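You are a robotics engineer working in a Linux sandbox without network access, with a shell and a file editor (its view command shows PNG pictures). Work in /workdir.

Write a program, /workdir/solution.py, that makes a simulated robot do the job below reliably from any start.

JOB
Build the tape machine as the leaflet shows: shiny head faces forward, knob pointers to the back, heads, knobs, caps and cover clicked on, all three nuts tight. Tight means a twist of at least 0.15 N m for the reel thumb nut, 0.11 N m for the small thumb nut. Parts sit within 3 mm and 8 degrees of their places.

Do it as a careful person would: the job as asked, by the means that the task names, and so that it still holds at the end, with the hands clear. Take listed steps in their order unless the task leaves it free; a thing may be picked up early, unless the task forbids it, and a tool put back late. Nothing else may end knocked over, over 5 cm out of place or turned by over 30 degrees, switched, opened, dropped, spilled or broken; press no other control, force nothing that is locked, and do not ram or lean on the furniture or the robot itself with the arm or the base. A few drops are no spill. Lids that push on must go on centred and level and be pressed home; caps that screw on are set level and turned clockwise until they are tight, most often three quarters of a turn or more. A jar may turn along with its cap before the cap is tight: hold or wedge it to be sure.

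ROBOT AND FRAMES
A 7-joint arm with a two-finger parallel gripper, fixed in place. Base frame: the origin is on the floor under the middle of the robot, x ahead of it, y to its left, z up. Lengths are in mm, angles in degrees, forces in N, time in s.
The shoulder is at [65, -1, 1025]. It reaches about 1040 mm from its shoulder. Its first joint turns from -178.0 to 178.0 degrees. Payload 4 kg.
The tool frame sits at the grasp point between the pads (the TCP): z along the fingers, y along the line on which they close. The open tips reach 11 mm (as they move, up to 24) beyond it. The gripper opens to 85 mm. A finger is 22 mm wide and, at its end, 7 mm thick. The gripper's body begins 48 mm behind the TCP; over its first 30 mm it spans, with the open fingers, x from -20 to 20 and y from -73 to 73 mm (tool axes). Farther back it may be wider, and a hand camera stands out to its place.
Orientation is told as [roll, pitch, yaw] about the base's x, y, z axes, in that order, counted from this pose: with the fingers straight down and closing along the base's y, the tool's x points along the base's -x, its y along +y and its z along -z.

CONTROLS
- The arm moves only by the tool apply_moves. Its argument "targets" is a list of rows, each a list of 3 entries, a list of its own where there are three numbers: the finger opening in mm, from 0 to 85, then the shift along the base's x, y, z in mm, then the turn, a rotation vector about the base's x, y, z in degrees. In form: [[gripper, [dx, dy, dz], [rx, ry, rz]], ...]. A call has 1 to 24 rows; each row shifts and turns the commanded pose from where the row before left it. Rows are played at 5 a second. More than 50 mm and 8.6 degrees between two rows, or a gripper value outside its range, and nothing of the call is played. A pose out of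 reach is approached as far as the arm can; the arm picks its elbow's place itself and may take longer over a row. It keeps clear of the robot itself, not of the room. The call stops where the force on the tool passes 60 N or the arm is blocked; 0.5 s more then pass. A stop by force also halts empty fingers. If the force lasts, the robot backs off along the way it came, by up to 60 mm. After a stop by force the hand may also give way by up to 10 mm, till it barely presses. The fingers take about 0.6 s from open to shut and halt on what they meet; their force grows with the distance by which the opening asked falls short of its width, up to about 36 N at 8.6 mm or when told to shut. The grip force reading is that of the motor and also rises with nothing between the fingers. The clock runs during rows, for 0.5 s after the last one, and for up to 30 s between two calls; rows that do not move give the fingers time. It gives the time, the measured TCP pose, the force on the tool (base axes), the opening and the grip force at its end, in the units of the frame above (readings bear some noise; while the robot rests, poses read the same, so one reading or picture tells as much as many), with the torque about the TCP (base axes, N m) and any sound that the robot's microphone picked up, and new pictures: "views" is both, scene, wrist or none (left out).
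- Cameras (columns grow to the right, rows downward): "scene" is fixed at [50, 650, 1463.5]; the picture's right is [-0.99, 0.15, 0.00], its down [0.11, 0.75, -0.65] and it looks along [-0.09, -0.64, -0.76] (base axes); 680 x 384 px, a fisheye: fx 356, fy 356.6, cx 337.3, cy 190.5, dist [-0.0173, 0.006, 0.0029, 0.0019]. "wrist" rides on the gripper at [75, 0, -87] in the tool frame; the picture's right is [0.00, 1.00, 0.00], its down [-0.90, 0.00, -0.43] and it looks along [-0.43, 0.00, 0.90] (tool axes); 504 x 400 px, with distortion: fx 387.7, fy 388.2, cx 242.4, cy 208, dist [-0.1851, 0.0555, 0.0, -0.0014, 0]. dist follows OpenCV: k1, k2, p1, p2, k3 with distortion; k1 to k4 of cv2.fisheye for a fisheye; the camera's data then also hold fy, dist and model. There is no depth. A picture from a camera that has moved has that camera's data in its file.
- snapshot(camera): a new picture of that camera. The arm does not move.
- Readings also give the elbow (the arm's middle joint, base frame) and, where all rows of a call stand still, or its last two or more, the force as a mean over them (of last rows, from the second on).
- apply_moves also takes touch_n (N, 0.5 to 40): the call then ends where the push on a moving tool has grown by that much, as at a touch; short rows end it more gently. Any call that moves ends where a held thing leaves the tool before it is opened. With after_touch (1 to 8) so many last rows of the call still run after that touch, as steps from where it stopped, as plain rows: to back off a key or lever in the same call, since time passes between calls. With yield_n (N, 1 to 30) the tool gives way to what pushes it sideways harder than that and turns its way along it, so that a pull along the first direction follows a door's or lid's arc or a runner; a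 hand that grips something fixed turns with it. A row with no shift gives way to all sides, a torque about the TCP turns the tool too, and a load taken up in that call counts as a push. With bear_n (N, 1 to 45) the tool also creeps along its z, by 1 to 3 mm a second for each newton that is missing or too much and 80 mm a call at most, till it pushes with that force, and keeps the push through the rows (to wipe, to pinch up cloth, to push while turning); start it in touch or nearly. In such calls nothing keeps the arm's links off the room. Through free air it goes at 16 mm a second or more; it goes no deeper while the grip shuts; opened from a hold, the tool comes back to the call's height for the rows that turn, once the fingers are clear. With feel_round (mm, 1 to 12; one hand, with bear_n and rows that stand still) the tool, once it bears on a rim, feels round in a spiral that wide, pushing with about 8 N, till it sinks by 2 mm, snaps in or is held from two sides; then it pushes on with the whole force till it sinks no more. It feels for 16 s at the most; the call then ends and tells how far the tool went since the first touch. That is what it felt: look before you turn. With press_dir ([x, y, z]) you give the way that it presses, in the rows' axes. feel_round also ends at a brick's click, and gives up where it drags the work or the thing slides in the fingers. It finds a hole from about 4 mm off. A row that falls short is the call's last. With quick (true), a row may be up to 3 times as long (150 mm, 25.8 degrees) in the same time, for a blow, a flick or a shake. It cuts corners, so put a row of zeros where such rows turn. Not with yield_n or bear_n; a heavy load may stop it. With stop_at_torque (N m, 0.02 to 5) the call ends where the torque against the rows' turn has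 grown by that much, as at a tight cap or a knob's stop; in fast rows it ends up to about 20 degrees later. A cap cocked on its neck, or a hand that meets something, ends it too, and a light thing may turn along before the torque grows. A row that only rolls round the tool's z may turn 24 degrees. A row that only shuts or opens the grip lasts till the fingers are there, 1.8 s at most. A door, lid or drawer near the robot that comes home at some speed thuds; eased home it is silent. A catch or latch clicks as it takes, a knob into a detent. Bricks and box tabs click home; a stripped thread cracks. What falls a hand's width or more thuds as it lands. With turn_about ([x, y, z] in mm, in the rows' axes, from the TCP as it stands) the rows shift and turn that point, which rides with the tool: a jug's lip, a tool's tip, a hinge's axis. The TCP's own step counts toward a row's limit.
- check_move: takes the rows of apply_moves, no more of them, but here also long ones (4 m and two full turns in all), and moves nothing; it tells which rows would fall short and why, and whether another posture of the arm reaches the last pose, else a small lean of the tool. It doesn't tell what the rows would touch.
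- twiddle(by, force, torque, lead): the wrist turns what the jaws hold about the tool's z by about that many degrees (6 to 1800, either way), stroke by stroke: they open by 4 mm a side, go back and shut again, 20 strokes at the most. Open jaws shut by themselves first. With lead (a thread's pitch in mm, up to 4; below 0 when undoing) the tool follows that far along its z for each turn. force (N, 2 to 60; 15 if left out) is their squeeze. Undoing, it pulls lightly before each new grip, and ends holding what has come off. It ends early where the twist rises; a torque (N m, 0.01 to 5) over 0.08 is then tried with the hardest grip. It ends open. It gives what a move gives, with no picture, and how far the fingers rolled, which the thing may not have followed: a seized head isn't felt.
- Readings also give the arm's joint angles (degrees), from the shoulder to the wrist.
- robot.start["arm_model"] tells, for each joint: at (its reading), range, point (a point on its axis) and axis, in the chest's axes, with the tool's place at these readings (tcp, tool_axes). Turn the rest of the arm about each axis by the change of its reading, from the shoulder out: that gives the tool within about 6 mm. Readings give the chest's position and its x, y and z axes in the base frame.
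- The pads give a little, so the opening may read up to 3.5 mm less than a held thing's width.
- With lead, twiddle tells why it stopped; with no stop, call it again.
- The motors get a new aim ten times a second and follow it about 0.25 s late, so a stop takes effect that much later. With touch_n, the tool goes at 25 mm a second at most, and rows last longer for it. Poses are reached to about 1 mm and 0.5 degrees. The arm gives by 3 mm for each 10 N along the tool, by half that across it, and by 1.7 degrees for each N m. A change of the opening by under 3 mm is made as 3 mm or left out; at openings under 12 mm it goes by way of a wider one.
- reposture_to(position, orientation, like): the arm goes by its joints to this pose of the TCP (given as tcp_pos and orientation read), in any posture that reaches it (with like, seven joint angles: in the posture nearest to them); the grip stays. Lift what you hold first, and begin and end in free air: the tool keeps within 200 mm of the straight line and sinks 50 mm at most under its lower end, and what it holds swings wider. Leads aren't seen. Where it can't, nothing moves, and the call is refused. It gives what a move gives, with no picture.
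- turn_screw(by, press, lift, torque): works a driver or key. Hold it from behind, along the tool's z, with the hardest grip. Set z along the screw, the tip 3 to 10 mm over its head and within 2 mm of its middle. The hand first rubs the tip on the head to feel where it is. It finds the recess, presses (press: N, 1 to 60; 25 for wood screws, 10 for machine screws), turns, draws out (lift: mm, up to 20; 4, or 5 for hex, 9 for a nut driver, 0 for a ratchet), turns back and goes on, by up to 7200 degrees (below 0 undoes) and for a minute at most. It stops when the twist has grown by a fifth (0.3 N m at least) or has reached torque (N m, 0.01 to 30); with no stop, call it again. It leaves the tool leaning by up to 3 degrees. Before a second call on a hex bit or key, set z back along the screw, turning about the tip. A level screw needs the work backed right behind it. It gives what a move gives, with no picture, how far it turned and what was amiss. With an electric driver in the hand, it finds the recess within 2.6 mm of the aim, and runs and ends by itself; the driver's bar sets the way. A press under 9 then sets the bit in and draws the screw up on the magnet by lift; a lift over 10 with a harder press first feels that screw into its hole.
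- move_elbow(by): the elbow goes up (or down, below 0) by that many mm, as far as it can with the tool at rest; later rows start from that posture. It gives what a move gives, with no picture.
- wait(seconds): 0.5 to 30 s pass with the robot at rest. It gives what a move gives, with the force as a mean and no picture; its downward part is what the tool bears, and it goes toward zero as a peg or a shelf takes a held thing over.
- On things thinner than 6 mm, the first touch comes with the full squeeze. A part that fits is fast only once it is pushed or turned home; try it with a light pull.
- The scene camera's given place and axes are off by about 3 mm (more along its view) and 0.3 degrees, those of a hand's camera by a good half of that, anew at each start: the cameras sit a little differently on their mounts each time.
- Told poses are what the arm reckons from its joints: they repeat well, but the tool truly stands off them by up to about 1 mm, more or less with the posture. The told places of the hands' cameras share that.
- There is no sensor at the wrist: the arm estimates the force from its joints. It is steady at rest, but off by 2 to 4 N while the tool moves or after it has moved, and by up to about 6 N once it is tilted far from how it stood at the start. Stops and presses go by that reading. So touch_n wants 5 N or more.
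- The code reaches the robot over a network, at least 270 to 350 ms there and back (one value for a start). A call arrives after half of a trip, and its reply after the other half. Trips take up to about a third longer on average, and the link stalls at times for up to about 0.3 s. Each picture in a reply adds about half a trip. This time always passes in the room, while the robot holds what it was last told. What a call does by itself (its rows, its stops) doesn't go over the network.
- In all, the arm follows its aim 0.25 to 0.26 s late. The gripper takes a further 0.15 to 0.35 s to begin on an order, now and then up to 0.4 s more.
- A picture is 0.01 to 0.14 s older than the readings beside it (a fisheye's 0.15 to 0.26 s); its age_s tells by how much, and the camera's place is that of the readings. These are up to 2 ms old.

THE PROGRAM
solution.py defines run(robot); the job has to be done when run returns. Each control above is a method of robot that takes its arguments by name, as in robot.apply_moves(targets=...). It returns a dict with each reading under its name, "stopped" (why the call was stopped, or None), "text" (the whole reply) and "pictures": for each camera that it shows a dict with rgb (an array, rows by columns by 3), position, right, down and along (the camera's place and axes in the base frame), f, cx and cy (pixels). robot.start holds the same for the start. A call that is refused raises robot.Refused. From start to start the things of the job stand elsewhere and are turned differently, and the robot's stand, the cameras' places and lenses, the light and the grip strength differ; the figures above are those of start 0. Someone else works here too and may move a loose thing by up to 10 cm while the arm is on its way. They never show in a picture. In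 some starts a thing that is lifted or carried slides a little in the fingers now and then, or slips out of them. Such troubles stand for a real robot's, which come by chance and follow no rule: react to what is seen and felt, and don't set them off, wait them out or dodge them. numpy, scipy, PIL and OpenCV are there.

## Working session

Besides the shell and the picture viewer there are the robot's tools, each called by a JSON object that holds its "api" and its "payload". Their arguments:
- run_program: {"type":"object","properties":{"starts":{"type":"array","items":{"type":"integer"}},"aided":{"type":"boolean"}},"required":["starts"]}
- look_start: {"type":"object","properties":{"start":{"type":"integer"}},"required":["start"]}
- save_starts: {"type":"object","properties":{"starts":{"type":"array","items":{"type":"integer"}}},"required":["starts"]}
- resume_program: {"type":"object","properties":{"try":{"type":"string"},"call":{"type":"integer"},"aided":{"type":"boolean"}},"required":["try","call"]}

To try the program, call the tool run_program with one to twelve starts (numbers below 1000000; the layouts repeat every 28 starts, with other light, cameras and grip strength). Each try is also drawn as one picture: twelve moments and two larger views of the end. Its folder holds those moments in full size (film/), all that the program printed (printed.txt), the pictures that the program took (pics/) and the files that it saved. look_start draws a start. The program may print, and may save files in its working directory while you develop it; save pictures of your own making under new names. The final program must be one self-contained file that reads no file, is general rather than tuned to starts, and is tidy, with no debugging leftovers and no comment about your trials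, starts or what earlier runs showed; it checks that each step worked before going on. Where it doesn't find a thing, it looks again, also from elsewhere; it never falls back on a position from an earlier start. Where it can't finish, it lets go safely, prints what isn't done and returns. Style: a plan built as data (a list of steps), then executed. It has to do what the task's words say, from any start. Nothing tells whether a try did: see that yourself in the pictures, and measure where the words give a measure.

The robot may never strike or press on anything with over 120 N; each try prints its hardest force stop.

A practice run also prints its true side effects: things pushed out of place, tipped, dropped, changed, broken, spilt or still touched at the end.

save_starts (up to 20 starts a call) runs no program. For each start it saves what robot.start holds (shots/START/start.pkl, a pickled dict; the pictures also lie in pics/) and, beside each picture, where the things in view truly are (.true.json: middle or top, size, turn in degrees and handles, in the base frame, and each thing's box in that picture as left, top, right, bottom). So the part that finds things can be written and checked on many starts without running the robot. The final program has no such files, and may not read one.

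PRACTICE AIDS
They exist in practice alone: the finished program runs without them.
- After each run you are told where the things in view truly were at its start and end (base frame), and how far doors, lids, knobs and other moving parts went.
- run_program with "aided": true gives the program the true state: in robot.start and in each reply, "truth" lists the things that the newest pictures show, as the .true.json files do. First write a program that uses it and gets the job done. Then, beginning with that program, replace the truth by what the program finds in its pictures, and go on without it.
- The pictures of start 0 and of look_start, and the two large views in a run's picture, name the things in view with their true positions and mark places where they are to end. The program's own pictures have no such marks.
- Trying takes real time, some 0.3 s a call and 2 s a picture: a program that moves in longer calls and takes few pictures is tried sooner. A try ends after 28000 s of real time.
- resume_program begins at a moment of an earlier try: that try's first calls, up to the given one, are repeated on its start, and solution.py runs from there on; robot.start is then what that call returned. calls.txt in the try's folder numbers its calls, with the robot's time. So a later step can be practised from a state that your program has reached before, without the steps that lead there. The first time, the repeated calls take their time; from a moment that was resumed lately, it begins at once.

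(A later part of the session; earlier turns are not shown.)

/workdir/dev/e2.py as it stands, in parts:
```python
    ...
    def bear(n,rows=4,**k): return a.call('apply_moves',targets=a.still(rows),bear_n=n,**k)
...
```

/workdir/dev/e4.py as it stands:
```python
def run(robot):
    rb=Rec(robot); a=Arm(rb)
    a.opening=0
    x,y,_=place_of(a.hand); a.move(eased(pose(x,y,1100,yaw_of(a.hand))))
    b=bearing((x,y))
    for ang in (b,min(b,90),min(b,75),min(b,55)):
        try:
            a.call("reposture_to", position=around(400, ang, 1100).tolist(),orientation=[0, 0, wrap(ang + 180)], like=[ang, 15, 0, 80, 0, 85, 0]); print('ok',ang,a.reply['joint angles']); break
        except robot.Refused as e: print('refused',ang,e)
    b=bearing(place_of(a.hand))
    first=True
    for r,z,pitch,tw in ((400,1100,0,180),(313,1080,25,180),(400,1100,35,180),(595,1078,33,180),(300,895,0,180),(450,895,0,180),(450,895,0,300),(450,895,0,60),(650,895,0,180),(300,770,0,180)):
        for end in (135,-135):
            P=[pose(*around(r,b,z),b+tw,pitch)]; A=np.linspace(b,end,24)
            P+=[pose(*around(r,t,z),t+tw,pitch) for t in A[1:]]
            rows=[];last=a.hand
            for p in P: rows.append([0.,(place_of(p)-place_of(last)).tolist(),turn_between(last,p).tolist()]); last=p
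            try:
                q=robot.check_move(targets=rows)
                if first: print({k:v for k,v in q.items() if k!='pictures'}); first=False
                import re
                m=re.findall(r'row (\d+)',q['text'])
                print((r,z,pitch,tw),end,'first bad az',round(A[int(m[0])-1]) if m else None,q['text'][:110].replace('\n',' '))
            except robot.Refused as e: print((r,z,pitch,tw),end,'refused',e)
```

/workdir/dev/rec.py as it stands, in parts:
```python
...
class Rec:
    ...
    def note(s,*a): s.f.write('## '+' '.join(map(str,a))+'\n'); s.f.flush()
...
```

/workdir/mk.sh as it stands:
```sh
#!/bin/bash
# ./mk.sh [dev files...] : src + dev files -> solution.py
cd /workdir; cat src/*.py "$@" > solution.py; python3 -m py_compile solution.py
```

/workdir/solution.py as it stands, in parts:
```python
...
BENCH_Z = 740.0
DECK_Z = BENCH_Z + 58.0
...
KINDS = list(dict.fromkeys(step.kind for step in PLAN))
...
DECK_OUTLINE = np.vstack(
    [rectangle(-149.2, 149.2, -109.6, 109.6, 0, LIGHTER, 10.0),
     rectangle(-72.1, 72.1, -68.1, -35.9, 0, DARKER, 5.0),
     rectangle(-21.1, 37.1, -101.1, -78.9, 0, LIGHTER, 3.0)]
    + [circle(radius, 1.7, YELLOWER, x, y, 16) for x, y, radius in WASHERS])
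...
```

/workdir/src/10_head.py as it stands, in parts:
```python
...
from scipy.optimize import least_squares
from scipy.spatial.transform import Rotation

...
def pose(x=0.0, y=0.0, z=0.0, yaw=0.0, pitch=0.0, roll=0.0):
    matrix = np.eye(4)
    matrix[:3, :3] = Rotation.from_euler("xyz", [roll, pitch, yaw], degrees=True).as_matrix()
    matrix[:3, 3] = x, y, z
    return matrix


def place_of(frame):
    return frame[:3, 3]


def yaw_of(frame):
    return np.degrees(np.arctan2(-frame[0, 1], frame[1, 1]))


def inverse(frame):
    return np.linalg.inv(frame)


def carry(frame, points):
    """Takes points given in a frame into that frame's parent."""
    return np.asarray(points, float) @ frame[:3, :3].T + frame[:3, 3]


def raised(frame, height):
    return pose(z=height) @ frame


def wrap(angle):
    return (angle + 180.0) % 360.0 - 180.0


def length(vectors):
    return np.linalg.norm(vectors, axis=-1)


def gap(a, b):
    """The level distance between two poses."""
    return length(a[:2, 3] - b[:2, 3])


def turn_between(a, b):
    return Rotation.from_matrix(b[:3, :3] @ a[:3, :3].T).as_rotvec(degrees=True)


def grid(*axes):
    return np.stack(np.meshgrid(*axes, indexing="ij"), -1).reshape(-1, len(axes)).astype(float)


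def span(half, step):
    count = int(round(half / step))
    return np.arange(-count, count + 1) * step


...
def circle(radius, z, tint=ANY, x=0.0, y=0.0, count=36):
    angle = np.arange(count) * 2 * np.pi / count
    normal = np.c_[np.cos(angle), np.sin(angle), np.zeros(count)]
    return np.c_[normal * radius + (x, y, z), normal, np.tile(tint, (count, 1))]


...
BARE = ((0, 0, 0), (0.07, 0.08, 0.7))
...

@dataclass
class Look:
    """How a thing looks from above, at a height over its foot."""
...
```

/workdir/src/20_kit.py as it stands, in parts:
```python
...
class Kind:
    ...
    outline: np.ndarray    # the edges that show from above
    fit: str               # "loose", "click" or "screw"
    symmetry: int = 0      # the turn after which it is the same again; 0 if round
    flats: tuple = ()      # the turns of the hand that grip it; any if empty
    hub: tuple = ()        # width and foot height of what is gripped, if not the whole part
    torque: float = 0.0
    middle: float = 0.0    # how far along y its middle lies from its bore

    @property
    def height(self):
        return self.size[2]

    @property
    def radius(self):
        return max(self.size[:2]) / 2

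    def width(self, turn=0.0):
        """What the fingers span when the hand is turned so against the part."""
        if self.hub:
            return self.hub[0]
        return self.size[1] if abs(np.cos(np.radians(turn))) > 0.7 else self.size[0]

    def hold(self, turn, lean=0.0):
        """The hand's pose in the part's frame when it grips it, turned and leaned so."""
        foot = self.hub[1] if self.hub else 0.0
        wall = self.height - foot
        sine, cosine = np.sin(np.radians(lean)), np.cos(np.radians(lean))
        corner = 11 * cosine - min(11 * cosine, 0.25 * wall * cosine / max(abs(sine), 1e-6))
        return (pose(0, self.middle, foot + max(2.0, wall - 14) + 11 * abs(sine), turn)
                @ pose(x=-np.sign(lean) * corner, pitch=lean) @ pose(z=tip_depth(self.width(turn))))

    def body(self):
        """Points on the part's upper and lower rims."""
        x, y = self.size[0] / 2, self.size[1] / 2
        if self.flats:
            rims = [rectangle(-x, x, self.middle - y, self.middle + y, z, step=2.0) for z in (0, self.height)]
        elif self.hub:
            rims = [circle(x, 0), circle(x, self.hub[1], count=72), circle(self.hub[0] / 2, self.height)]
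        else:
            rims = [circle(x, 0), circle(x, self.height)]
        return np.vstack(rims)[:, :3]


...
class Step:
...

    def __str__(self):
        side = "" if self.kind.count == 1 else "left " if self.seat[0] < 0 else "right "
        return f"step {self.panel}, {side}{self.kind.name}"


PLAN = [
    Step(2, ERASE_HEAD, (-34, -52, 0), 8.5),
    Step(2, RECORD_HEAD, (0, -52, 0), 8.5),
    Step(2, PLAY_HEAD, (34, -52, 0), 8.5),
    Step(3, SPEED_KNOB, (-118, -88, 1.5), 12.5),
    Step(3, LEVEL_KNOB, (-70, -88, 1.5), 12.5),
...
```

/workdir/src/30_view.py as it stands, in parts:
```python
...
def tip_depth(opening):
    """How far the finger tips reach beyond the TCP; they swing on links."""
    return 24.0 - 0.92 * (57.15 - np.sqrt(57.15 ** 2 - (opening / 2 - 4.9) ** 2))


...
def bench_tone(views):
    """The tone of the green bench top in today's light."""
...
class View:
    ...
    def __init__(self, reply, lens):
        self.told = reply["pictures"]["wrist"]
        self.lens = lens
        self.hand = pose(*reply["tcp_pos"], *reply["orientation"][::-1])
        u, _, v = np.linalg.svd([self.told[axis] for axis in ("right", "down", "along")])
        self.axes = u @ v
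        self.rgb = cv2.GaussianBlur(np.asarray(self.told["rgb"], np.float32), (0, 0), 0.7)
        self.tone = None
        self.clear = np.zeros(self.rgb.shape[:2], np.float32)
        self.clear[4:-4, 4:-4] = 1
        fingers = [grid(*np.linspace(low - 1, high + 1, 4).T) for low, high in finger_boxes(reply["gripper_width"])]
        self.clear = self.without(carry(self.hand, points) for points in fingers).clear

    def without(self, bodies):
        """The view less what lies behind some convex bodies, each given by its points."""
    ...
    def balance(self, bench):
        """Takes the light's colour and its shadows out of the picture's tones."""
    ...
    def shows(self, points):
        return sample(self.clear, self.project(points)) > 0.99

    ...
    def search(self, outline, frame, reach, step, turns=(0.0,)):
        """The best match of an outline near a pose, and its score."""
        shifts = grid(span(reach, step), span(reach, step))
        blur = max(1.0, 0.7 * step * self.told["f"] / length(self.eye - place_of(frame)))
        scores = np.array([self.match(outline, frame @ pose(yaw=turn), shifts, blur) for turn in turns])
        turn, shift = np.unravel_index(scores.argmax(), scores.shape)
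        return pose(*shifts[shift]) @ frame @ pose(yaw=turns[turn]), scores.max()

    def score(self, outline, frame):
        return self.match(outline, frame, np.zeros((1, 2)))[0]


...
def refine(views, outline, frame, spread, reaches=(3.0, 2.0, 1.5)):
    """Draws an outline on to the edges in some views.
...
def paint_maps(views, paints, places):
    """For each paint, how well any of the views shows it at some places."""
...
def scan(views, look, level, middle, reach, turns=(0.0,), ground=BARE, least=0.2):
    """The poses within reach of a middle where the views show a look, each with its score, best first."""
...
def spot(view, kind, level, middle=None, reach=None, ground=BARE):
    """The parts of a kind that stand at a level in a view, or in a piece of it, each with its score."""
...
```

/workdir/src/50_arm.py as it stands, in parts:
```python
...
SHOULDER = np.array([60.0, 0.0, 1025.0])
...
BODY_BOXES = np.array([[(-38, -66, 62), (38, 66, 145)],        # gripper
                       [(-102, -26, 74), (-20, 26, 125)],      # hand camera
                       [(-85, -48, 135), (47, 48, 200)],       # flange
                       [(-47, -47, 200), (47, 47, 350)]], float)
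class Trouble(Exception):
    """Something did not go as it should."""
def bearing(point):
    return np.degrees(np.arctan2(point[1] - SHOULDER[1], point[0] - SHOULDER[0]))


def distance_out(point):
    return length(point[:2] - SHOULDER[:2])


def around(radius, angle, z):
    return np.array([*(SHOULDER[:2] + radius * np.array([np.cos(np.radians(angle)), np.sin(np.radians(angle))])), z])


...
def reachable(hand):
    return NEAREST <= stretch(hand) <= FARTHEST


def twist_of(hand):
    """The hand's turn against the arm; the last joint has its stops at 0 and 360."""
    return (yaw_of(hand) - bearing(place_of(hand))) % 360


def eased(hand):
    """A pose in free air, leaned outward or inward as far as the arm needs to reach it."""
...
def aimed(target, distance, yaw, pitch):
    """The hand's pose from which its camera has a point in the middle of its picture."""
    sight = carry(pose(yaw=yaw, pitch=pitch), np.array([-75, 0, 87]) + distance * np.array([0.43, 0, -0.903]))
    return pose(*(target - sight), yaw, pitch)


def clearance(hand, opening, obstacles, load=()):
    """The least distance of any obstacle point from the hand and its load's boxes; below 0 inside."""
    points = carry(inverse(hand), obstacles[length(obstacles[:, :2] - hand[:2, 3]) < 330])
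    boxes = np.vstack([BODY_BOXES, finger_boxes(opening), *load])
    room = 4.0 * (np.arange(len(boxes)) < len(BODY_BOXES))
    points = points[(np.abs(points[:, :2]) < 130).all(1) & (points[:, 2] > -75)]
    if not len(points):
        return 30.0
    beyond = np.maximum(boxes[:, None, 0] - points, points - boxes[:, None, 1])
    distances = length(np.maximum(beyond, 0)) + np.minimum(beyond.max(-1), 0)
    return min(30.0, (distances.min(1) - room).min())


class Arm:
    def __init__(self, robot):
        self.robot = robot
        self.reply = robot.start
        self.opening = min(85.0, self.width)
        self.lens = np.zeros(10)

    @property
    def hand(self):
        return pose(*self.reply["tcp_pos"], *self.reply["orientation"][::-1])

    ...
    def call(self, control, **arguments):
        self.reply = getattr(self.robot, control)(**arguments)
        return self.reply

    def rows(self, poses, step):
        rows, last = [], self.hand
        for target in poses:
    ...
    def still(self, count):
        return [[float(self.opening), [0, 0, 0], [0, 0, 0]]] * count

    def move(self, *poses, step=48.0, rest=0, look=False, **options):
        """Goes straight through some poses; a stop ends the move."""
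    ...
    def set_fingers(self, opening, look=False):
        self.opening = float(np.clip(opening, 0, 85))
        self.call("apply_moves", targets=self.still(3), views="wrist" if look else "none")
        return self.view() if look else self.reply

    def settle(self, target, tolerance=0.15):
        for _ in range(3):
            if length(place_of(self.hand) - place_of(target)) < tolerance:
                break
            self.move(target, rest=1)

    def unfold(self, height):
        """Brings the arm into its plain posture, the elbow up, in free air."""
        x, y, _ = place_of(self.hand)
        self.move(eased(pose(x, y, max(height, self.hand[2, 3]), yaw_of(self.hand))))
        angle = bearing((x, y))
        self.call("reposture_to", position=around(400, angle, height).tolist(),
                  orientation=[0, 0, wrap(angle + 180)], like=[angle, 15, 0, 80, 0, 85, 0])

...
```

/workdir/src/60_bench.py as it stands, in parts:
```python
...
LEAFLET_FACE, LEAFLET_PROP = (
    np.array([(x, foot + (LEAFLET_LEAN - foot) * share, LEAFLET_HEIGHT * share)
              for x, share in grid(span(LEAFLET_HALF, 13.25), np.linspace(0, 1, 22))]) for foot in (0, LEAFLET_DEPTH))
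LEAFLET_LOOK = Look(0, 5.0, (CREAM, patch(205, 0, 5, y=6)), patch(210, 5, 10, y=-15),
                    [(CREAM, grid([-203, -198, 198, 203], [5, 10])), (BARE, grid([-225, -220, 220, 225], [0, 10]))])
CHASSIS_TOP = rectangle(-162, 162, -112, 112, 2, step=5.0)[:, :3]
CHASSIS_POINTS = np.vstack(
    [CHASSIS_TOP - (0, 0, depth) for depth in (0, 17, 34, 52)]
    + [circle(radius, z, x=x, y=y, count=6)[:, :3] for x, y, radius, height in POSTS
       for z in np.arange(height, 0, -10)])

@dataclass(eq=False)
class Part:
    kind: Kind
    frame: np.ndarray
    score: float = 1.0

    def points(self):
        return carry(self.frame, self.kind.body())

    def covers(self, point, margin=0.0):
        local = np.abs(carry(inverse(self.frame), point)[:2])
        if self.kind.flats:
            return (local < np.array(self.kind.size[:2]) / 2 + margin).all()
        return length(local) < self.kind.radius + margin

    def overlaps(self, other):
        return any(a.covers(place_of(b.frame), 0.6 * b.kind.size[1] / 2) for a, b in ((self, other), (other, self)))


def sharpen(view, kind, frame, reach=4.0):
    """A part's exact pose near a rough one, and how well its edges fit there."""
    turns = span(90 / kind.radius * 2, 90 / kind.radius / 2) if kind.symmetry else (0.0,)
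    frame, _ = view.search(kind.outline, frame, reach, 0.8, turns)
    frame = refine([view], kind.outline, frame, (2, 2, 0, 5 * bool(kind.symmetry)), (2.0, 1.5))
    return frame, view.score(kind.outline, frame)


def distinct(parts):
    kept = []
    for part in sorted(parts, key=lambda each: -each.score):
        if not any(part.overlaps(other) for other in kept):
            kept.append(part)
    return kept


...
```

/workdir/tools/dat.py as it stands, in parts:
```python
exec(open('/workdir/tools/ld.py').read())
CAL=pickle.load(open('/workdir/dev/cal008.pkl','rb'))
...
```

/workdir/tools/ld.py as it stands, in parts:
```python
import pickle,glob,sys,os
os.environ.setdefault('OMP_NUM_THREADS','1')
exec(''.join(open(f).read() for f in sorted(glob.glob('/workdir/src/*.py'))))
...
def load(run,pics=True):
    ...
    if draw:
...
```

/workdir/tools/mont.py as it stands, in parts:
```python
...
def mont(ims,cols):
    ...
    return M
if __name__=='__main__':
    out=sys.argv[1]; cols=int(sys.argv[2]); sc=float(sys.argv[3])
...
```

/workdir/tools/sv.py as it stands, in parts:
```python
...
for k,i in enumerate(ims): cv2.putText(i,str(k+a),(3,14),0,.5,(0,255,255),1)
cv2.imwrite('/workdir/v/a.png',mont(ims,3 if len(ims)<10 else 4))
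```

```bash
cd /workdir; python3 - <<'EOF'
p='/workdir/src/60_bench.py'; s=open(p).read()
a=s.index('@dataclass\nclass Bench'); 
s=s[:a]+'''def find_deck(views):
    """The deck's pose if the views show it, or None."""
    for frame, _ in scan(views, DECK_LOOK, DECK_Z, (380, 0), 600, np.arange(0, 360, 4.0), least=0.12)[:1]:
        view = max(views, key=lambda each: each.shows(carry(frame, DECK_OUTLINE[:, :3])).sum())
        frame, _ = view.search(DECK_OUTLINE, frame, 12, 1.5, span(4, 0.7))
        frame = refine([view], DECK_OUTLINE, frame, (3, 3, 0, 1))
        if view.score(DECK_OUTLINE, frame) > 0.33:
            return frame
    return None


@dataclass
class Bench:
    deck: np.ndarray = None
    leaflet: np.ndarray = None
    bare: np.ndarray = None      # for each of BENCH_PLACES, whether the top was seen there
    loose: list = field(default_factory=list)
    built: list = field(default_factory=list)

    def seat(self, step):
        return self.deck @ pose(*step.seat)

    def mounted(self):
        return [Part(step.kind, self.seat(step)) for step in self.built]

    def obstacles(self, but=None):
        clouds = [part.points() for part in self.loose + self.mounted() if part is not but]
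        for frame, points in ((self.deck, CHASSIS_POINTS), (self.leaflet, LEAFLET_FACE), (self.leaflet, LEAFLET_PROP)):
            if frame is not None:
                clouds.append(carry(frame, points))
        return np.vstack(clouds + [np.zeros((0, 3))])

    def top_in(self, view):
        """The view less the machine and the leaflet."""
        bodies = [carry(self.deck, CHASSIS_TOP)] + [part.points() for part in self.mounted()]
        return view.without(bodies + ([] if self.leaflet is None else [carry(self.leaflet, LEAFLET_FACE)]))

    def over_deck(self, point):
        return (np.abs(carry(inverse(self.deck), point)[:2]) < (162, 112)).all()

    def map_out(self, views):
        """Finds the leaflet and the bare top in the views of a survey."""
        self.leaflet = None
        tops = [self.top_in(view) for view in views]
        for frame, _ in scan(tops, LEAFLET_LOOK, BENCH_Z, self.deck[:2, 3], 650, np.arange(0, 360, 2.0), least=0.45)[:1]:
            self.leaflet = frame
        self.bare = paint_maps([self.top_in(view) for view in views], [BARE], BENCH_PLACES)[0] > 0.5

    def sightings(self, view):
        found = []
        for kind in KINDS:
            for frame, paint in spot(view, kind, BENCH_Z):
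                if not self.over_deck(place_of(frame)):
                    frame, edges = sharpen(view, kind, frame)
                    near = length(view.eye - place_of(frame)) < NEAR
                    if edges > 0.42:
                        found.append(Part(kind, frame, np.sqrt(paint) * edges ** 2, view if near else None))
        return found

    def observe(self, view):
        """Brings the list of loose parts up to what a view shows."""
        top = self.top_in(view)
        found = distinct(self.sightings(top))
        kept = [part for part in self.loose
                if length(view.eye - place_of(part.frame)) > NEAR or not top.shows(part.points()).all()]
        self.loose = distinct(kept + found)

    def free_spots(self, radius, but):
        """Places on the bare top, within easy reach, where nothing lies within a radius."""
        cells = int(radius / 10) + 1
        disc = cv2.getStructuringElement(cv2.MORPH_ELLIPSE, (2 * cells + 1,) * 2)
        bare = cv2.morphologyEx(self.bare.astype(np.uint8), cv2.MORPH_CLOSE, np.ones((3, 3)))
        places = BENCH_PLACES[cv2.erode(bare, disc) > 0]
        out = length(places[:, :2] - SHOULDER[:2])
        places = places[(out > 340) & (out < 660) & (places[:, 0] > SHOULDER[0])]
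        return places[KDTree(self.obstacles(but)[:, :2]).query(places[:, :2])[0] > radius]
'''
s=s.replace('''    score: float = 1.0

''','''    score: float = 1.0
    view: View = None    # the view that showed it from close by

''').replace('''

@dataclass(eq=False)
class Part''','''BENCH_PLACES = grid(span(800, 10), span(800, 10), [BENCH_Z]).reshape(161, 161, 3)
NEAR = 330.0     # from this distance on, a view tells like parts apart


@dataclass(eq=False)
class Part''')
open(p,'w').write(s)
p='/workdir/src/10_head.py'; s=open(p).read()
s=s.replace("from scipy.spatial.transform","from scipy.spatial import KDTree\nfrom scipy.spatial.transform"); open(p,'w').write(s)
p='/workdir/src/50_arm.py'; s=open(p).read()
s=s.replace('''        angle = bearing((x, y))
''','''        angle = np.clip(bearing((x, y)), -80, 80)
''')
s=s.replace('''        self.lens = np.zeros(10)
''','''        self.lens = np.zeros(10)
        self.clicked = False     # whether the last catch to be heard took or let go
''').replace('''        self.reply = getattr(self.robot, control)(**arguments)
''','''        self.reply = getattr(self.robot, control)(**arguments)
        heard = str(self.reply.get("heard"))
        if "snap" in heard or "pop" in heard:
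            self.clicked = heard.rfind("snap") > heard.rfind("pop")
''')
s=s.replace('''    def settle(self''','''    def bear(self, force, rows=4, **options):
        return self.call("apply_moves", targets=self.still(rows), bear_n=force, **options)

    def settle(self''')
s=s.replace('''    room = 4.0 * (np.arange(len(boxes)) < len(BODY_BOXES))
    points = points[(np.abs(points[:, :2]) < 130).all(1) & (points[:, 2] > -75)]
    if not len(points):
        return 30.0
''','''    room = 4.0 * (np.arange(len(boxes)) < len(BODY_BOXES))
    headroom = min(30.0, hand[2, 3] + (BODY_BOXES * hand[2, :3]).min(1).sum(1).min() - BENCH_Z - 8)
    points = points[(np.abs(points[:, :2]) < 130).all(1) & (points[:, 2] > -75)]
    if not len(points):
        return headroom
''').replace("return min(30.0, (distances.min(1) - room).min())","return min(headroom, (distances.min(1) - room).min())")
open(p,'w').write(s)
EOF
cat > src/70_scout.py <<'EOF'


# ---------------------------------------------------------------- getting about and looking

SURVEY_HEIGHT = 1075.0
WAYS = ((895.0, None), (935.0, None), (895.0, 420.0), (SURVEY_HEIGHT + 20, None))    # height, and how far in
# A survey's stations: how far out they look, their bearing from the machine's, and the hand's pitch.
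SURVEY = ([(340, angle, 25) for angle in (-52, -17, 17, 52)] + [(670, angle, 33) for angle in (52, 26, 0, -26, -52)])
# The views that the camera is calibrated with: twist, pitch, distance and the point on the deck.
DECK_VIEWS = ((120, 0, 260, (-50, -30)), (50, 0, 300, (0, -20)), (90, 15, 240, (40, -40)),
              (180, -10, 280, (0, -20)), (250, 0, 200, (10, -60)), (310, 0, 300, (0, -20)))


class Scout:
    """Takes the hand about the bench and keeps track of what stands on it."""

    def __init__(self, robot):
        self.arm = Arm(robot)
        self.bench = Bench()
        self.tone = None
        self.load = None     # the part in the fingers, with its pose in the hand's frame

    def load_boxes(self):
        if self.load is None:
            return ()
        points = self.load.points()
        return [[(points.min(0), points.max(0))]]

    def way_to(self, goal):
        """The clearest route to a pose, and its clearance."""
        obstacles, ways = self.bench.obstacles(), []
        for height, inner in WAYS:
            route = self.arm.route(goal, height if self.bench.deck is not None else SURVEY_HEIGHT, inner)
            room = min(clearance(hand, self.arm.opening, obstacles, self.load_boxes()) for hand in route)
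            ways.append((route, room))
            if room > 12:
                break
        return max(ways, key=lambda way: way[1])

    def go(self, goal, look=False, route=None):
        if route is None:
            route, room = self.way_to(goal)
            if room < 0:
                raise Trouble("there is no clear way")
        self.arm.move(*route, look=look)
        if self.arm.reply["stopped"] or length(place_of(self.arm.hand) - place_of(goal)) > 6:
            raise Trouble("the arm did not get where it was going")

    def look(self, goal, route=None):
        self.go(goal, True, route)
        return self.view()

    def view(self):
        view = self.arm.view()
        view = view.without([] if self.load is None else [carry(view.hand, self.load.points())])
        return view.balance(bench_tone([view]) if self.tone is None else self.tone)

    def look_down(self, radius, angle, pitch):
        """A view from high above a place on the bench."""
        angle = np.clip(angle, -95, 95)
        goal = eased(aimed(around(radius, angle, BENCH_Z), 455, angle + 180, pitch))
        self.arm.move(*self.arm.route(goal, SURVEY_HEIGHT), look=True)
        return self.view()

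    def find_machine(self):
        """Looks round, from the nearest side on, till the deck shows."""
        here, views = bearing(place_of(self.arm.hand)), []
        angles = sorted((-60, -30, 0, 30, 60), key=lambda angle: abs(angle - 0.7 * here))
        for radius, angle in [(radius, angle) for radius in (470, 640) for angle in angles]:
            views.append(self.look_down(radius, angle, 30))
            deck = find_deck(views[-3:])
            if deck is not None:
                self.bench.deck = deck
                return
        raise Trouble("the chassis is nowhere to be seen")

    def survey(self, further=0.0, aside=0.0):
        """Views of the whole bench."""
        middle = bearing(place_of(self.bench.deck)) + aside
        return [self.look_down(radius + further, middle + angle, pitch) for radius, angle, pitch in SURVEY]

    def calibrate(self, wide_views):
        bench = self.bench
        edges = carry(bench.deck, DECK_OUTLINE[:, :3])
        views = [max(wide_views, key=lambda view: view.shows(edges).sum())]
        for twist, pitch, distance, point in DECK_VIEWS:
            yaw = bearing(place_of(bench.deck)) + twist
            goal = eased(aimed(carry(bench.deck, (*point, 0)), distance, yaw, pitch))
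            route, room = self.way_to(goal)
            if room > 12:
                views.append(self.look(goal, route))
        bench.deck = calibrate(views, bench.deck, self.arm.lens)
        if np.median([view.score(DECK_OUTLINE, bench.deck) for view in views]) < 0.35:
            raise Trouble("the deck's edges do not fit the pictures")

    def take_stock(self):
        """Finds the machine, the leaflet and the parts, and calibrates the hand camera."""
        self.arm.opening = 85.0
        self.arm.unfold(SURVEY_HEIGHT + 25)
        self.find_machine()
        views = self.survey()
        self.tone = bench_tone(views)
        views = [view.balance(self.tone) for view in views]
        self.bench.map_out(views)
        self.calibrate(views)
        self.bench.map_out(views)
        for view in views:
            self.bench.observe(view)
EOF
cat > dev/e5.py <<'EOF'
def run(robot):
    rb=Rec(robot); S=Scout(rb); t0=time.process_time()
    try: S.take_stock()
    finally:
        B=S.bench
        pickle.dump(dict(lens=S.arm.lens,tone=S.tone,deck=B.deck,leaflet=B.leaflet,bare=B.bare,loose=[(p.kind.name,p.frame,p.score) for p in B.loose],truth=list(rb.truth.values())),open('state.pkl','wb'))
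    print('cpu',round(time.process_time()-t0),'leaflet',B.leaflet is not None,[(k.name,sum(p.kind is k for p in B.loose)) for k in KINDS if sum(p.kind is k for p in B.loose)!=k.count])
EOF
./mk.sh dev/rec.py dev/e5.py
```

```text
(no output)
```

{"api": "run_program", "payload": {"starts": [0,13], "aided": true}}

```text
start 0: the program ran to its end; ended at 60 s after 18 calls; force stops 0; side effects: none; picture: runs/010_start0/film.png
truly, at the start (base frame, mm): tape machine chassis middle [340.0, 369.0, 792.0], turned -45.0 degrees; reel platter middle [224.0, 622.0, 745.0], turned 84.0 degrees; full reel middle [319.0, 698.0, 752.0], turned -142.0 degrees; guide roller middle [137.0, 693.0, 749.0], turned 154.0 degrees; reel platter middle [595.0, 411.0, 745.0], turned 101.0 degrees; empty reel middle [612.0, 45.0, 752.0], turned -83.0 degrees; guide roller middle [530.0, 228.0, 749.0], turned -142.0 degrees; rubber pinch roller middle [422.0, 143.0, 749.0], turned -58.0 degrees; reel thumb nut middle [104.0, 393.0, 747.0], turned -75.0 degrees; roller cap middle [143.0, 539.0, 746.0], turned -80.0 degrees; speed knob middle [110.0, 583.0, 749.0], turned 155.0 degrees; reel thumb nut middle [451.0, 68.0, 747.0], turned -17.0 degrees; roller cap middle [303.0, 199.0, 746.0], turned -80.0 degrees; level knob middle [578.0, 210.0, 749.0], turned 152.0 degrees; erase head middle [431.0, 595.0, 750.0], turned -83.0 degrees; record head middle [497.0, 138.0, 750.0], turned 23.0 degrees
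truly, at the end (base frame, mm): tape machine chassis middle [340.0, 369.0, 792.0], turned -45.0 degrees; reel platter middle [224.0, 622.0, 745.0], turned 84.0 degrees; full reel middle [319.0, 698.0, 752.0], turned -142.0 degrees; guide roller middle [137.0, 693.0, 749.0], turned 154.0 degrees; reel platter middle [595.0, 411.0, 745.0], turned 101.0 degrees; empty reel middle [612.0, 45.0, 752.0], turned -83.0 degrees; guide roller middle [530.0, 228.0, 749.0], turned -142.0 degrees; rubber pinch roller middle [422.0, 143.0, 749.0], turned -58.0 degrees; reel thumb nut middle [104.0, 393.0, 747.0], turned -75.0 degrees; roller cap middle [143.0, 539.0, 746.0], turned -80.0 degrees; speed knob middle [110.0, 583.0, 749.0], turned 155.0 degrees; reel thumb nut middle [451.0, 68.0, 747.0], turned -17.0 degrees; roller cap middle [303.0, 199.0, 746.0], turned -80.0 degrees; level knob middle [578.0, 210.0, 749.0], turned 152.0 degrees; erase head middle [431.0, 595.0, 750.0], turned -83.0 degrees; playback head middle [38.0, 526.0, 750.0], turned 90.0 degrees
cpu 34 leaflet True [('erase head', 2)]

start 13: the program ran to its end; ended at 63 s after 18 calls; force stops 0; side effects: none; picture: runs/010_start13/film.png
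truly, at the start (base frame, mm): tape machine chassis middle [533.0, -64.0, 792.0], turned -7.0 degrees; reel platter middle [485.0, 438.0, 745.0], turned -13.0 degrees; full reel middle [622.0, 302.0, 752.0], turned -50.0 degrees; guide roller middle [424.0, 165.0, 749.0], turned -110.0 degrees; reel platter middle [604.0, -269.0, 745.0], turned 25.0 degrees; empty reel middle [412.0, -293.0, 752.0], turned 87.0 degrees; guide roller middle [572.0, -481.0, 749.0], turned -146.0 degrees; rubber pinch roller middle [381.0, -395.0, 749.0], turned -177.0 degrees; roller cap middle [317.0, 64.0, 746.0], turned 7.0 degrees; speed knob middle [340.0, 118.0, 749.0], turned 57.0 degrees; reel thumb nut middle [293.0, -313.0, 747.0], turned 106.0 degrees; roller cap middle [426.0, -381.0, 746.0], turned -6.0 degrees; level knob middle [532.0, -250.0, 749.0], turned 48.0 degrees; erase head middle [492.0, 187.0, 750.0], turned -152.0 degrees; record head middle [424.0, -444.0, 750.0], turned 100.0 degrees; small thumb nut middle [277.0, -391.0, 746.0], turned 62.0 degrees
truly, at the end (base frame, mm): tape machine chassis middle [533.0, -64.0, 792.0], turned -7.0 degrees; reel platter middle [485.0, 438.0, 745.0], turned -13.0 degrees; full reel middle [622.0, 302.0, 752.0], turned -50.0 degrees; reel platter middle [604.0, -269.0, 745.0], turned 25.0 degrees; empty reel middle [412.0, -293.0, 752.0], turned 87.0 degrees; guide roller middle [572.0, -481.0, 749.0], turned -146.0 degrees; rubber pinch roller middle [381.0, -395.0, 749.0], turned -177.0 degrees; reel thumb nut middle [293.0, -313.0, 747.0], turned 106.0 degrees; roller cap middle [426.0, -381.0, 746.0], turned -6.0 degrees; level knob middle [532.0, -250.0, 749.0], turned 48.0 degrees; record head middle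 [424.0, -444.0, 750.0], turned 100.0 degrees; small thumb nut middle [277.0, -391.0, 746.0], turned 62.0 degrees; head cover middle [407.0, 317.0, 745.0], turned -158.0 degrees; tape machine leaflet middle [869.0, -28.0, 873.0], turned -101.0 degrees
cpu 32 leaflet True [('guide roller', 3), ('small thumb nut', 0)]
```

```bash
cd /workdir; cat > src/80_build.py <<'EOF'


# ---------------------------------------------------------------- handling the parts

PLAY = 8.0     # how much wider than a part the fingers open


@dataclass
class Grip:
    hand: np.ndarray     # the hand's pose in the part's frame
    width: float


def grip_choices(kind):
    """The ways to grip a kind: straight from above, leaned, and leaned sideways as well."""
    def grips(step, leans, rolls=(0,)):
        return [Grip(kind.hold(turn, lean, roll), kind.width(turn))
                for turn in kind.flats or range(0, 360, step) for lean in leans for roll in rolls]

    leans = [side * lean for lean in range(6, 49, 6) for side in (1, -1)]
    return grips(10, [0]), grips(15, leans), grips(30, [0] + leans, (-10, -5, 5, 10))


def hover_over(hand, kind):
    return raised(hand, 50 + kind.radius)


def unease(hand, opening, obstacles):
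    """How ill it suits the arm to come down into a pose; infinite if it cannot."""
    twist = abs(twist_of(hand) - 180)
    if twist > 160 or not (reachable(hand) and reachable(raised(hand, 60))):
        return np.inf
    room = min(clearance(raised(hand, height), opening, obstacles) for height in (0, 12, 30, 60))
    lean = np.degrees(np.arccos(min(1.0, hand[2, 2])))
    return np.inf if room < 1.5 else max(0, twist - 60) / 25 + lean / 8 - min(room, 10)


def level(hand):
    return pose(*place_of(hand), yaw_of(hand))


class Builder(Scout):
    def seating(self, step, seat, grip, obstacles):
        """Of the turns in which a part fits its seat, the easiest for a grip: its unease and the part's pose."""
        frames = [seat @ pose(yaw=turn) for turn in range(0, 360, step.kind.symmetry or 10)]
        return min(((unease(frame @ grip.hand, grip.width + PLAY, obstacles), frame) for frame in frames),
                   key=lambda each: each[0])

    def choose_grip(self, part, step):
        """The best grip on a part, and whether that will also do to mount it."""
        obstacles, seat = self.bench.obstacles(part), self.bench.seat(step)

        def taking(grip):
            hand = part.frame @ grip.hand
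            return unease(hand, grip.width + PLAY, obstacles) + abs(wrap(yaw_of(hand) - yaw_of(self.arm.hand))) / 300

        def mounting(grip):
            return taking(grip) + (self.seating(step, seat, grip, obstacles)[0] if part.kind.symmetry else 0)

        choices = grip_choices(part.kind)
        for grips, cost in [(choices[0], mounting)] + [(grips, taking) for grips in choices]:
            costs = [cost(grip) for grip in grips]
            if min(costs) < np.inf:
                return grips[np.argmin(costs)], cost is mounting
        raise Trouble(f"there is no room to grip the {part.kind.name}")

    def look_over(self, point, distance):
        """Looks at a point from straight above, and notes the parts that show."""
        goals = [eased(aimed(point, distance, bearing(point) + twist, 12)) for twist in (180, 120, 240)]
        goal, route, room = max(((goal, *self.way_to(goal)) for goal in goals), key=lambda way: min(way[2], 12))
        if room > 0:
            self.bench.observe(self.look(goal, route))

    def seek(self, kind, last):
        """Looks ever wider for a kind that is not where it was thought to be."""
        bench = self.bench

        def searches():
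            if last is not None:
                yield self.look_over(last, 310)
            for part in sorted(bench.loose, key=lambda part: abs(part.kind.radius - kind.radius)):
                if part in bench.loose and part.view is None and abs(part.kind.radius - kind.radius) < 3:
                    yield self.look_over(place_of(part.frame), 230)
            for further, aside in ((0, 0), (60, 13), (-60, -13)):
                yield [bench.observe(view) for view in self.survey(further, aside)]

        self.arm.opening = 85.0
        for _ in searches():
            if any(part.kind is kind for part in bench.loose):
                return
        raise Trouble(f"no {kind.name} is to be seen")

    def fetch(self, step):
        """Takes up a part for a step; one that lies awkwardly is first moved to a better place."""
        kind, bench, arm = step.kind, self.bench, self.arm
        view = last = None
        for _ in range(14):
            if not any(part.kind is kind for part in bench.loose):
                self.seek(kind, last)
            part = max((part for part in bench.loose if part.kind is kind),
                       key=lambda part: part.score + (view is not None and part.view is view))
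            last = place_of(part.frame)
            grip, straight = self.choose_grip(part, step)
            hover = hover_over(part.frame @ grip.hand, kind)
            arm.opening = grip.width + PLAY
            if (view is None or part.view is not view or gap(hover, arm.hand) > 25
                    or length(turn_between(hover, arm.hand)) > 25):
                view = self.look(hover)
                bench.loose.remove(part)
                bench.observe(view)
                continue
            self.take(part, grip)
            if straight:
                return
            self.put_down(step)
            view = None
        raise Trouble(f"the {kind.name} could not be taken up")

    def refit(self, view, kind, frame, reaches=(5.0, 3.0, 2.0, 1.5)):
        frame = refine([view], kind.outline, frame, (2, 2, 0, 5 * bool(kind.symmetry)), reaches)
        return frame, view.score(kind.outline, frame)

    def take(self, part, grip):
        arm, kind = self.arm, part.kind
        hand = part.frame @ grip.hand
        arm.move(raised(hand, 45))
        arm.move(raised(hand, 2), step=10, touch_n=10)
        if arm.reply["stopped"]:
            raise Trouble("something is in the way of the fingers")
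        arm.move(hand, look=True)
        frame, edges = self.refit(self.view(), kind, part.frame)
        self.note('low', place_of(frame) - place_of(part.frame), edges)
        if edges < 0.3:
            raise Trouble(f"the {kind.name} is no longer there")
        arm.settle(frame @ grip.hand, 0.6)
        arm.set_fingers(0, look=True)
        if not -4 < arm.width - grip.width < 3:
            arm.set_fingers(grip.width + PLAY)
            raise Trouble(f"the fingers did not close on the {kind.name}")
        closed = arm.hand @ inverse(grip.hand)
        frame, edges = self.refit(self.view(), kind, pose(*closed[:2, 3], frame[2, 3], yaw_of(closed)))
        self.bench.loose.remove(part)
        self.load = Part(kind, inverse(arm.hand) @ frame)
        self.note('held', place_of(self.load.frame), edges, arm.width)
        arm.move(raised(arm.hand, 25), step=13)

    @property
    def grip(self):
        return Grip(inverse(self.load.frame), self.arm.width)

    def let_go(self):
        self.arm.bear(2, 6)
        self.arm.set_fingers(self.arm.width + PLAY)
        self.load = None

    def put_down(self, step):
        """Sets the load on a free spot from which it can be taken straight to its seat."""
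        arm, bench, kind, grip = self.arm, self.bench, self.load.kind, self.grip
        obstacles, here = bench.obstacles(), arm.hand @ self.load.frame
        fitting = [each for each in grip_choices(kind)[0]
                   if not kind.symmetry or self.seating(step, bench.seat(step), each, obstacles)[0] < np.inf]
        spots = np.vstack([sorted(bench.free_spots(kind.radius + room), key=lambda p: length(p - place_of(here)))[:300:10]
                           or np.zeros((0, 3)) for room in (55, 35, 20)])
        for spot_, turn in ((spot_, turn) for spot_ in spots for turn in (0, 30, -30, 60, -60, 90, -90)):
            frame = pose(*spot_, yaw_of(here) + bearing(spot_) - bearing(place_of(here)) + turn)
            if (unease(frame @ grip.hand, grip.width + PLAY, obstacles) < 0
                    and any(unease(frame @ each.hand, each.width + PLAY, obstacles) < 0 for each in fitting)):
                break
        else:
            raise Trouble("there is no free spot on the bench")
        hand = frame @ grip.hand
        self.go(raised(hand, 35))
        arm.move(raised(hand, 12))
        arm.move(raised(hand, -5), step=2, touch_n=6)
        arm.set_fingers(arm.width + PLAY)
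        self.load = None
        bench.loose.append(Part(kind, frame))
        arm.move(raised(arm.hand, 45))

    # ------------------------------------------------------------ mounting

    def sight_deck(self, view):
        """The deck's pose as a view has it, which also takes out the arm's own error there."""
        view = view.without(part.points() for part in self.bench.mounted())
        deck = refine([view], DECK_OUTLINE, self.bench.deck, (1, 1, 0, 0.2))
        shown = view.shows(carry(deck, DECK_OUTLINE[:, :3]))
        self.note('deck', place_of(deck) - place_of(self.bench.deck), shown.sum(), view.score(DECK_OUTLINE[shown], deck))
        return deck

    def bring(self, step):
        """Carries the load over its seat; gives the seat as seen there and the hand's pose for it."""
        arm, bench, kind = self.arm, self.bench, step.kind
        cost, frame = self.seating(step, bench.seat(step), self.grip, bench.obstacles())
        turn = inverse(bench.seat(step)) @ frame
        self.go(level(raised(frame @ self.grip.hand, step.rise + 45)), look=True)
        frame, edges = self.refit(arm.view(), kind, arm.hand @ self.load.frame)
        held = inverse(arm.hand) @ frame
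        self.note('carried', place_of(held) - place_of(self.load.frame), edges, arm.width, cost)
        self.load.frame = held
        seat = self.sight_deck(self.view()) @ pose(*step.seat) @ turn
        hand = level(seat @ inverse(held))
        return seat, pose(*(place_of(seat) - place_of(hand @ held))) @ hand

    def insert(self, step, hand):
        """Lowers the load on to its post, feeling for the hole where it catches."""
        arm = self.arm
        arm.move(raised(hand, step.rise + 9))
        arm.move(raised(hand, step.rise + 2), step=4)
        arm.settle(raised(hand, step.rise + 2), 0.3)
        enough = 2.5 if step.kind.fit == "loose" else step.rise - 2.5
        aim = hand
        for _ in range(4):
            arm.move(raised(aim, -4), step=2, touch_n=6)
            arm.bear(10)
            self.note('bear', place_of(inverse(hand) @ arm.hand))
            if arm.hand[2, 3] - hand[2, 3] < enough:
                return
            arm.bear(12, feel_round=3)
            self.note('felt', place_of(inverse(hand) @ arm.hand))
            aim = pose(*arm.hand[:2, 3], hand[2, 3], yaw_of(hand))
        raise Trouble(f"the {step.kind.name} does not go on")

    def press(self, top, forces):
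        """Presses on a point with shut fingertips, ever harder till it clicks; gives how high it then stands."""
        arm = self.arm
        hand = pose(*top, yaw_of(arm.hand)) @ pose(z=tip_depth(0))
        arm.move(pose(*arm.hand[:2, 3], hand[2, 3] + 22, yaw_of(hand)))
        arm.set_fingers(0)
        arm.move(raised(hand, 22), raised(hand, 9))
        arm.move(raised(hand, -4), step=2, touch_n=6)
        for force in forces:
            arm.bear(force, 6)
            if arm.clicked:
                break
        arm.bear(6, 5)
        height = arm.hand[2, 3] - hand[2, 3]
        self.note('press', height, arm.clicked)
        arm.move(raised(arm.hand, 24))
        return height

    def click_on(self, step, seat):
        arm = self.arm
        for force in (16, 24):
            if not arm.clicked:
                arm.bear(force, 6)
        self.note('in grip', arm.clicked, place_of(inverse(seat) @ arm.hand @ self.load.frame))
        self.let_go()
        top = carry(seat, (0, 0, step.kind.height))
        if self.press(top, (8,) if arm.clicked else (24, 34, 45)) > 1.5:
            raise Trouble(f"the {step.kind.name} does not go home")

    def screw_on(self, step, seat):
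        arm, kind = self.arm, step.kind
        arm.bear(4)
        self.load = None
        for _ in range(5):
            arm.call("twiddle", by=1800, lead=1.0, torque=1.4 * kind.torque, force=20)
            arm.opening = kind.width() + PLAY
            if arm.reply["stopped"]:
                break
        tight = "twist" in str(arm.reply["stopped"])
        if self.press(carry(seat, (0, 0, kind.height)), ()) > 1.5 or not tight:
            raise Trouble(f"the {kind.name} is not tight")

    def sits_right(self, step, seat):
        kind = step.kind
        self.arm.opening = max(self.arm.opening, min(85.0, kind.size[1] + PLAY))
        self.arm.move(level(pose(*seat[:2, 3], seat[2, 3] + step.rise + kind.height + 50, yaw_of(self.arm.hand))), look=True)
        frame, edges = sharpen(self.view(), kind, seat)
        self.note('result', place_of(inverse(seat) @ frame), wrap(yaw_of(frame) - yaw_of(seat)), edges)
        return edges > 0.3 and gap(frame, seat) < 2.5 and abs(wrap(yaw_of(frame) - yaw_of(seat))) < 7

    def mount(self, step):
        self.fetch(step)
        seat, hand = self.bring(step)
        self.arm.clicked = False
        self.insert(step, hand)
        if step.kind.fit == "click":
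            self.click_on(step, seat)
        elif step.kind.fit == "screw":
            self.screw_on(step, seat)
        else:
            self.let_go()
        self.sits_right(step, seat)
        self.bench.built.append(step)
EOF
python3 - <<'EOF'
p='/workdir/src/20_kit.py'; s=open(p).read()
a=s.index('    def hold(self'); b=s.index('    def body(self')
s=s[:a]+'''    def hold(self, turn, lean=0.0, roll=0.0):
        """The hand's pose in the part's frame when it grips it, turned, leaned and rolled so."""
        foot = self.hub[1] if self.hub else 0.0
        wall, width = self.height - foot, self.width(turn)
        sine, cosine = np.sin(np.radians(lean)), np.cos(np.radians(lean))
        corner = 11 * cosine - min(11 * cosine, 0.25 * wall * cosine / max(abs(sine), 1e-6))
        tips = max(4.0 if self.fit == "screw" else 2.0, wall - 14, 1 + (width / 2 + 11) * abs(np.sin(np.radians(roll))))
        return (pose(0, self.middle, foot + tips + 11 * abs(sine), turn)
                @ pose(x=-np.sign(lean) * corner, pitch=lean, roll=roll) @ pose(z=tip_depth(width)))

'''+s[b:]
s=s.replace('''    def __str__(self):''','''    @property
    def rise(self):
        return self.entry - self.seat[2]

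    def __str__(self):''')
open(p,'w').write(s)
p='/workdir/src/60_bench.py'; s=open(p).read()
s=s.replace("def free_spots(self, radius, but):","def free_spots(self, radius):").replace("KDTree(self.obstacles(but)","KDTree(self.obstacles()")
open(p,'w').write(s)
EOF
cat > tools/st.py <<'EOF'
exec(open('/workdir/tools/ld.py').read())
BY={k.name:k for k in KINDS}
class Fake:
    start={'tcp_pos':[400,0,1000],'orientation':[0,0,180],'gripper_width':85,'joint angles':[0]*7}
def state(run):
    s=pickle.load(open(f'/workdir/runs/{run}/state.pkl','rb')); S=Builder(Fake); S.tone=s['tone']; S.arm.lens[:]=s['lens']
    S.bench=Bench(s['deck'],s['leaflet'],s['bare'],[Part(BY[n],f,c) for n,f,c in s['loose']]); return S
def draw(B,sc=.35):
    im=np.zeros((int(1900*sc),int(1300*sc),3),np.uint8); px=lambda p:(int((p[0]+200)*sc),int((950-p[1])*sc))
    for p in BENCH_PLACES[B.bare]: cv2.circle(im,px(p),2,(40,80,40),-1)
    for p in B.obstacles(): cv2.circle(im,px(p),0,(255,255,255),-1)
    for p in B.loose: cv2.putText(im,p.kind.name[:3]+'%d'%(100*p.score),px(place_of(p.frame)+(10,0,0)),0,.33,(0,255,255),1)
    cv2.circle(im,px(SHOULDER),int(716*sc),(0,0,255),1); return im
def feas(S):
    o=[]
    for st in PLAN:
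        c=[p for p in S.bench.loose if p.kind is st.kind]
        if c:
            p=max(c,key=lambda p:p.score)
            try:
                g,ok=S.choose_grip(p,st)
                if not ok: e=Rotation.from_matrix(g.hand[:3,:3]).as_euler('xyz',degrees=True); o.append(f'{p.kind.name[:10]} r{distance_out(place_of(p.frame)):.0f} lean{e[1]:.0f} roll{e[0]:.0f}')
            except Trouble: o.append(f'NO {p.kind.name} r{distance_out(place_of(p.frame)):.0f}')
            S.bench.loose.remove(p)
        else: o.append('missing '+st.kind.name)
        O=S.bench.obstacles()
        if min(S.seating(st,S.bench.seat(st),g,O)[0] for g in grip_choices(st.kind)[0][:4 if st.kind.flats else 1 if not st.kind.symmetry else 36])==np.inf: o.append(f'NOSEAT {st}')
        if st.kind.fit=='screw':
            m=min(clearance(S.bench.seat(st)@st.kind.hold(t),st.kind.width()+8,O) for t in range(0,360,15))
            if m<0.5: o.append(f'swing {st} {m:.0f}')
        S.bench.built.append(st)
    return o
if __name__=='__main__':
    ims=[]
    for run in sys.argv[1:]:
        S=state(run); im=draw(S.bench); cv2.putText(im,run,(3,14),0,.5,(255,255,0),1); ims.append(im); print(run,feas(S))
    cv2.imwrite('/workdir/v/a.png',mont(ims,min(3,len(ims))))
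EOF
time python3 tools/st.py 010_start0 010_start13
```

```text
010_start0 ['full reel r744 lean12 roll0']
010_start13 ['erase head r472 lean0 roll0', 'playback h r229 lean-6 roll0', 'missing small thumb nut']
real	0m12.401s
user	0m11.763s
sys	0m0.191s
```

View /workdir/v/a.png

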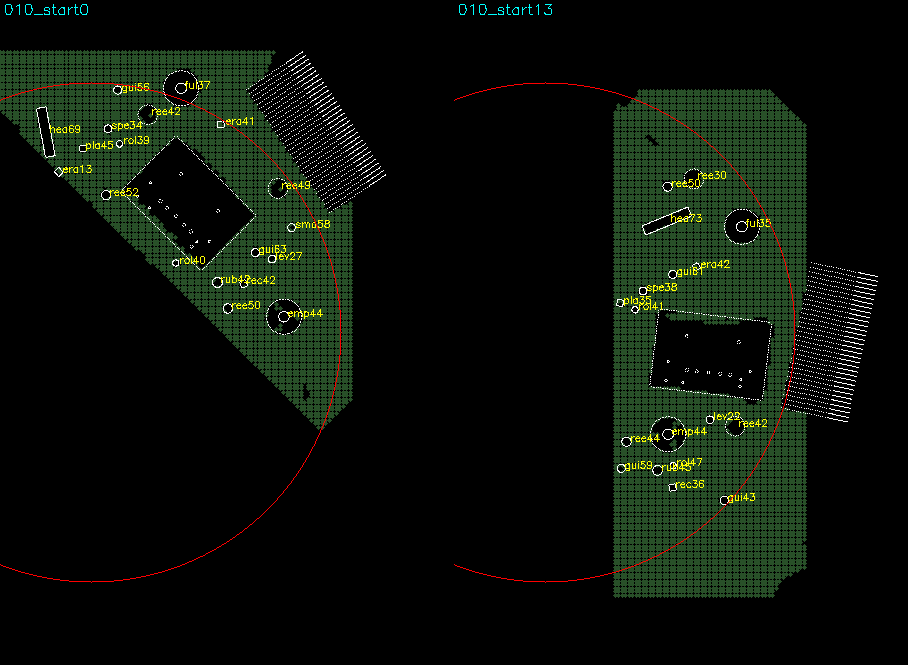

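```bash
cd /workdir; cat > dev/e6.py <<'EOF'
def save_state(S,rb,name='state.pkl'):
    B=S.bench
    pickle.dump(dict(lens=S.arm.lens,tone=S.tone,deck=B.deck,leaflet=B.leaflet,bare=B.bare,loose=[(p.kind.name,p.frame,p.score) for p in B.loose],built=len(B.built),call=rb.n,truth=list(rb.truth.values())),open(name,'wb'))
def run(robot):
    rb=Rec(robot); S=Builder(rb); Builder.note=lambda s,*a: rb.note(*[round(float(x),2) if isinstance(x,(float,np.floating)) else x for x in a])
    S.take_stock(); save_state(S,rb)
    for i,step in enumerate(PLAN):
        rb.note(step); save_state(S,rb,f'state{i}.pkl')
        try: S.mount(step)
        except Trouble as e:
            print(step,'call',rb.n,e); rb.note('TROUBLE',e); break
    S.arm.move(raised(S.arm.hand,80),look=True)
    print('cpu',round(time.process_time()))
EOF
./mk.sh dev/rec.py dev/e6.py
```

```text
(no output)
```

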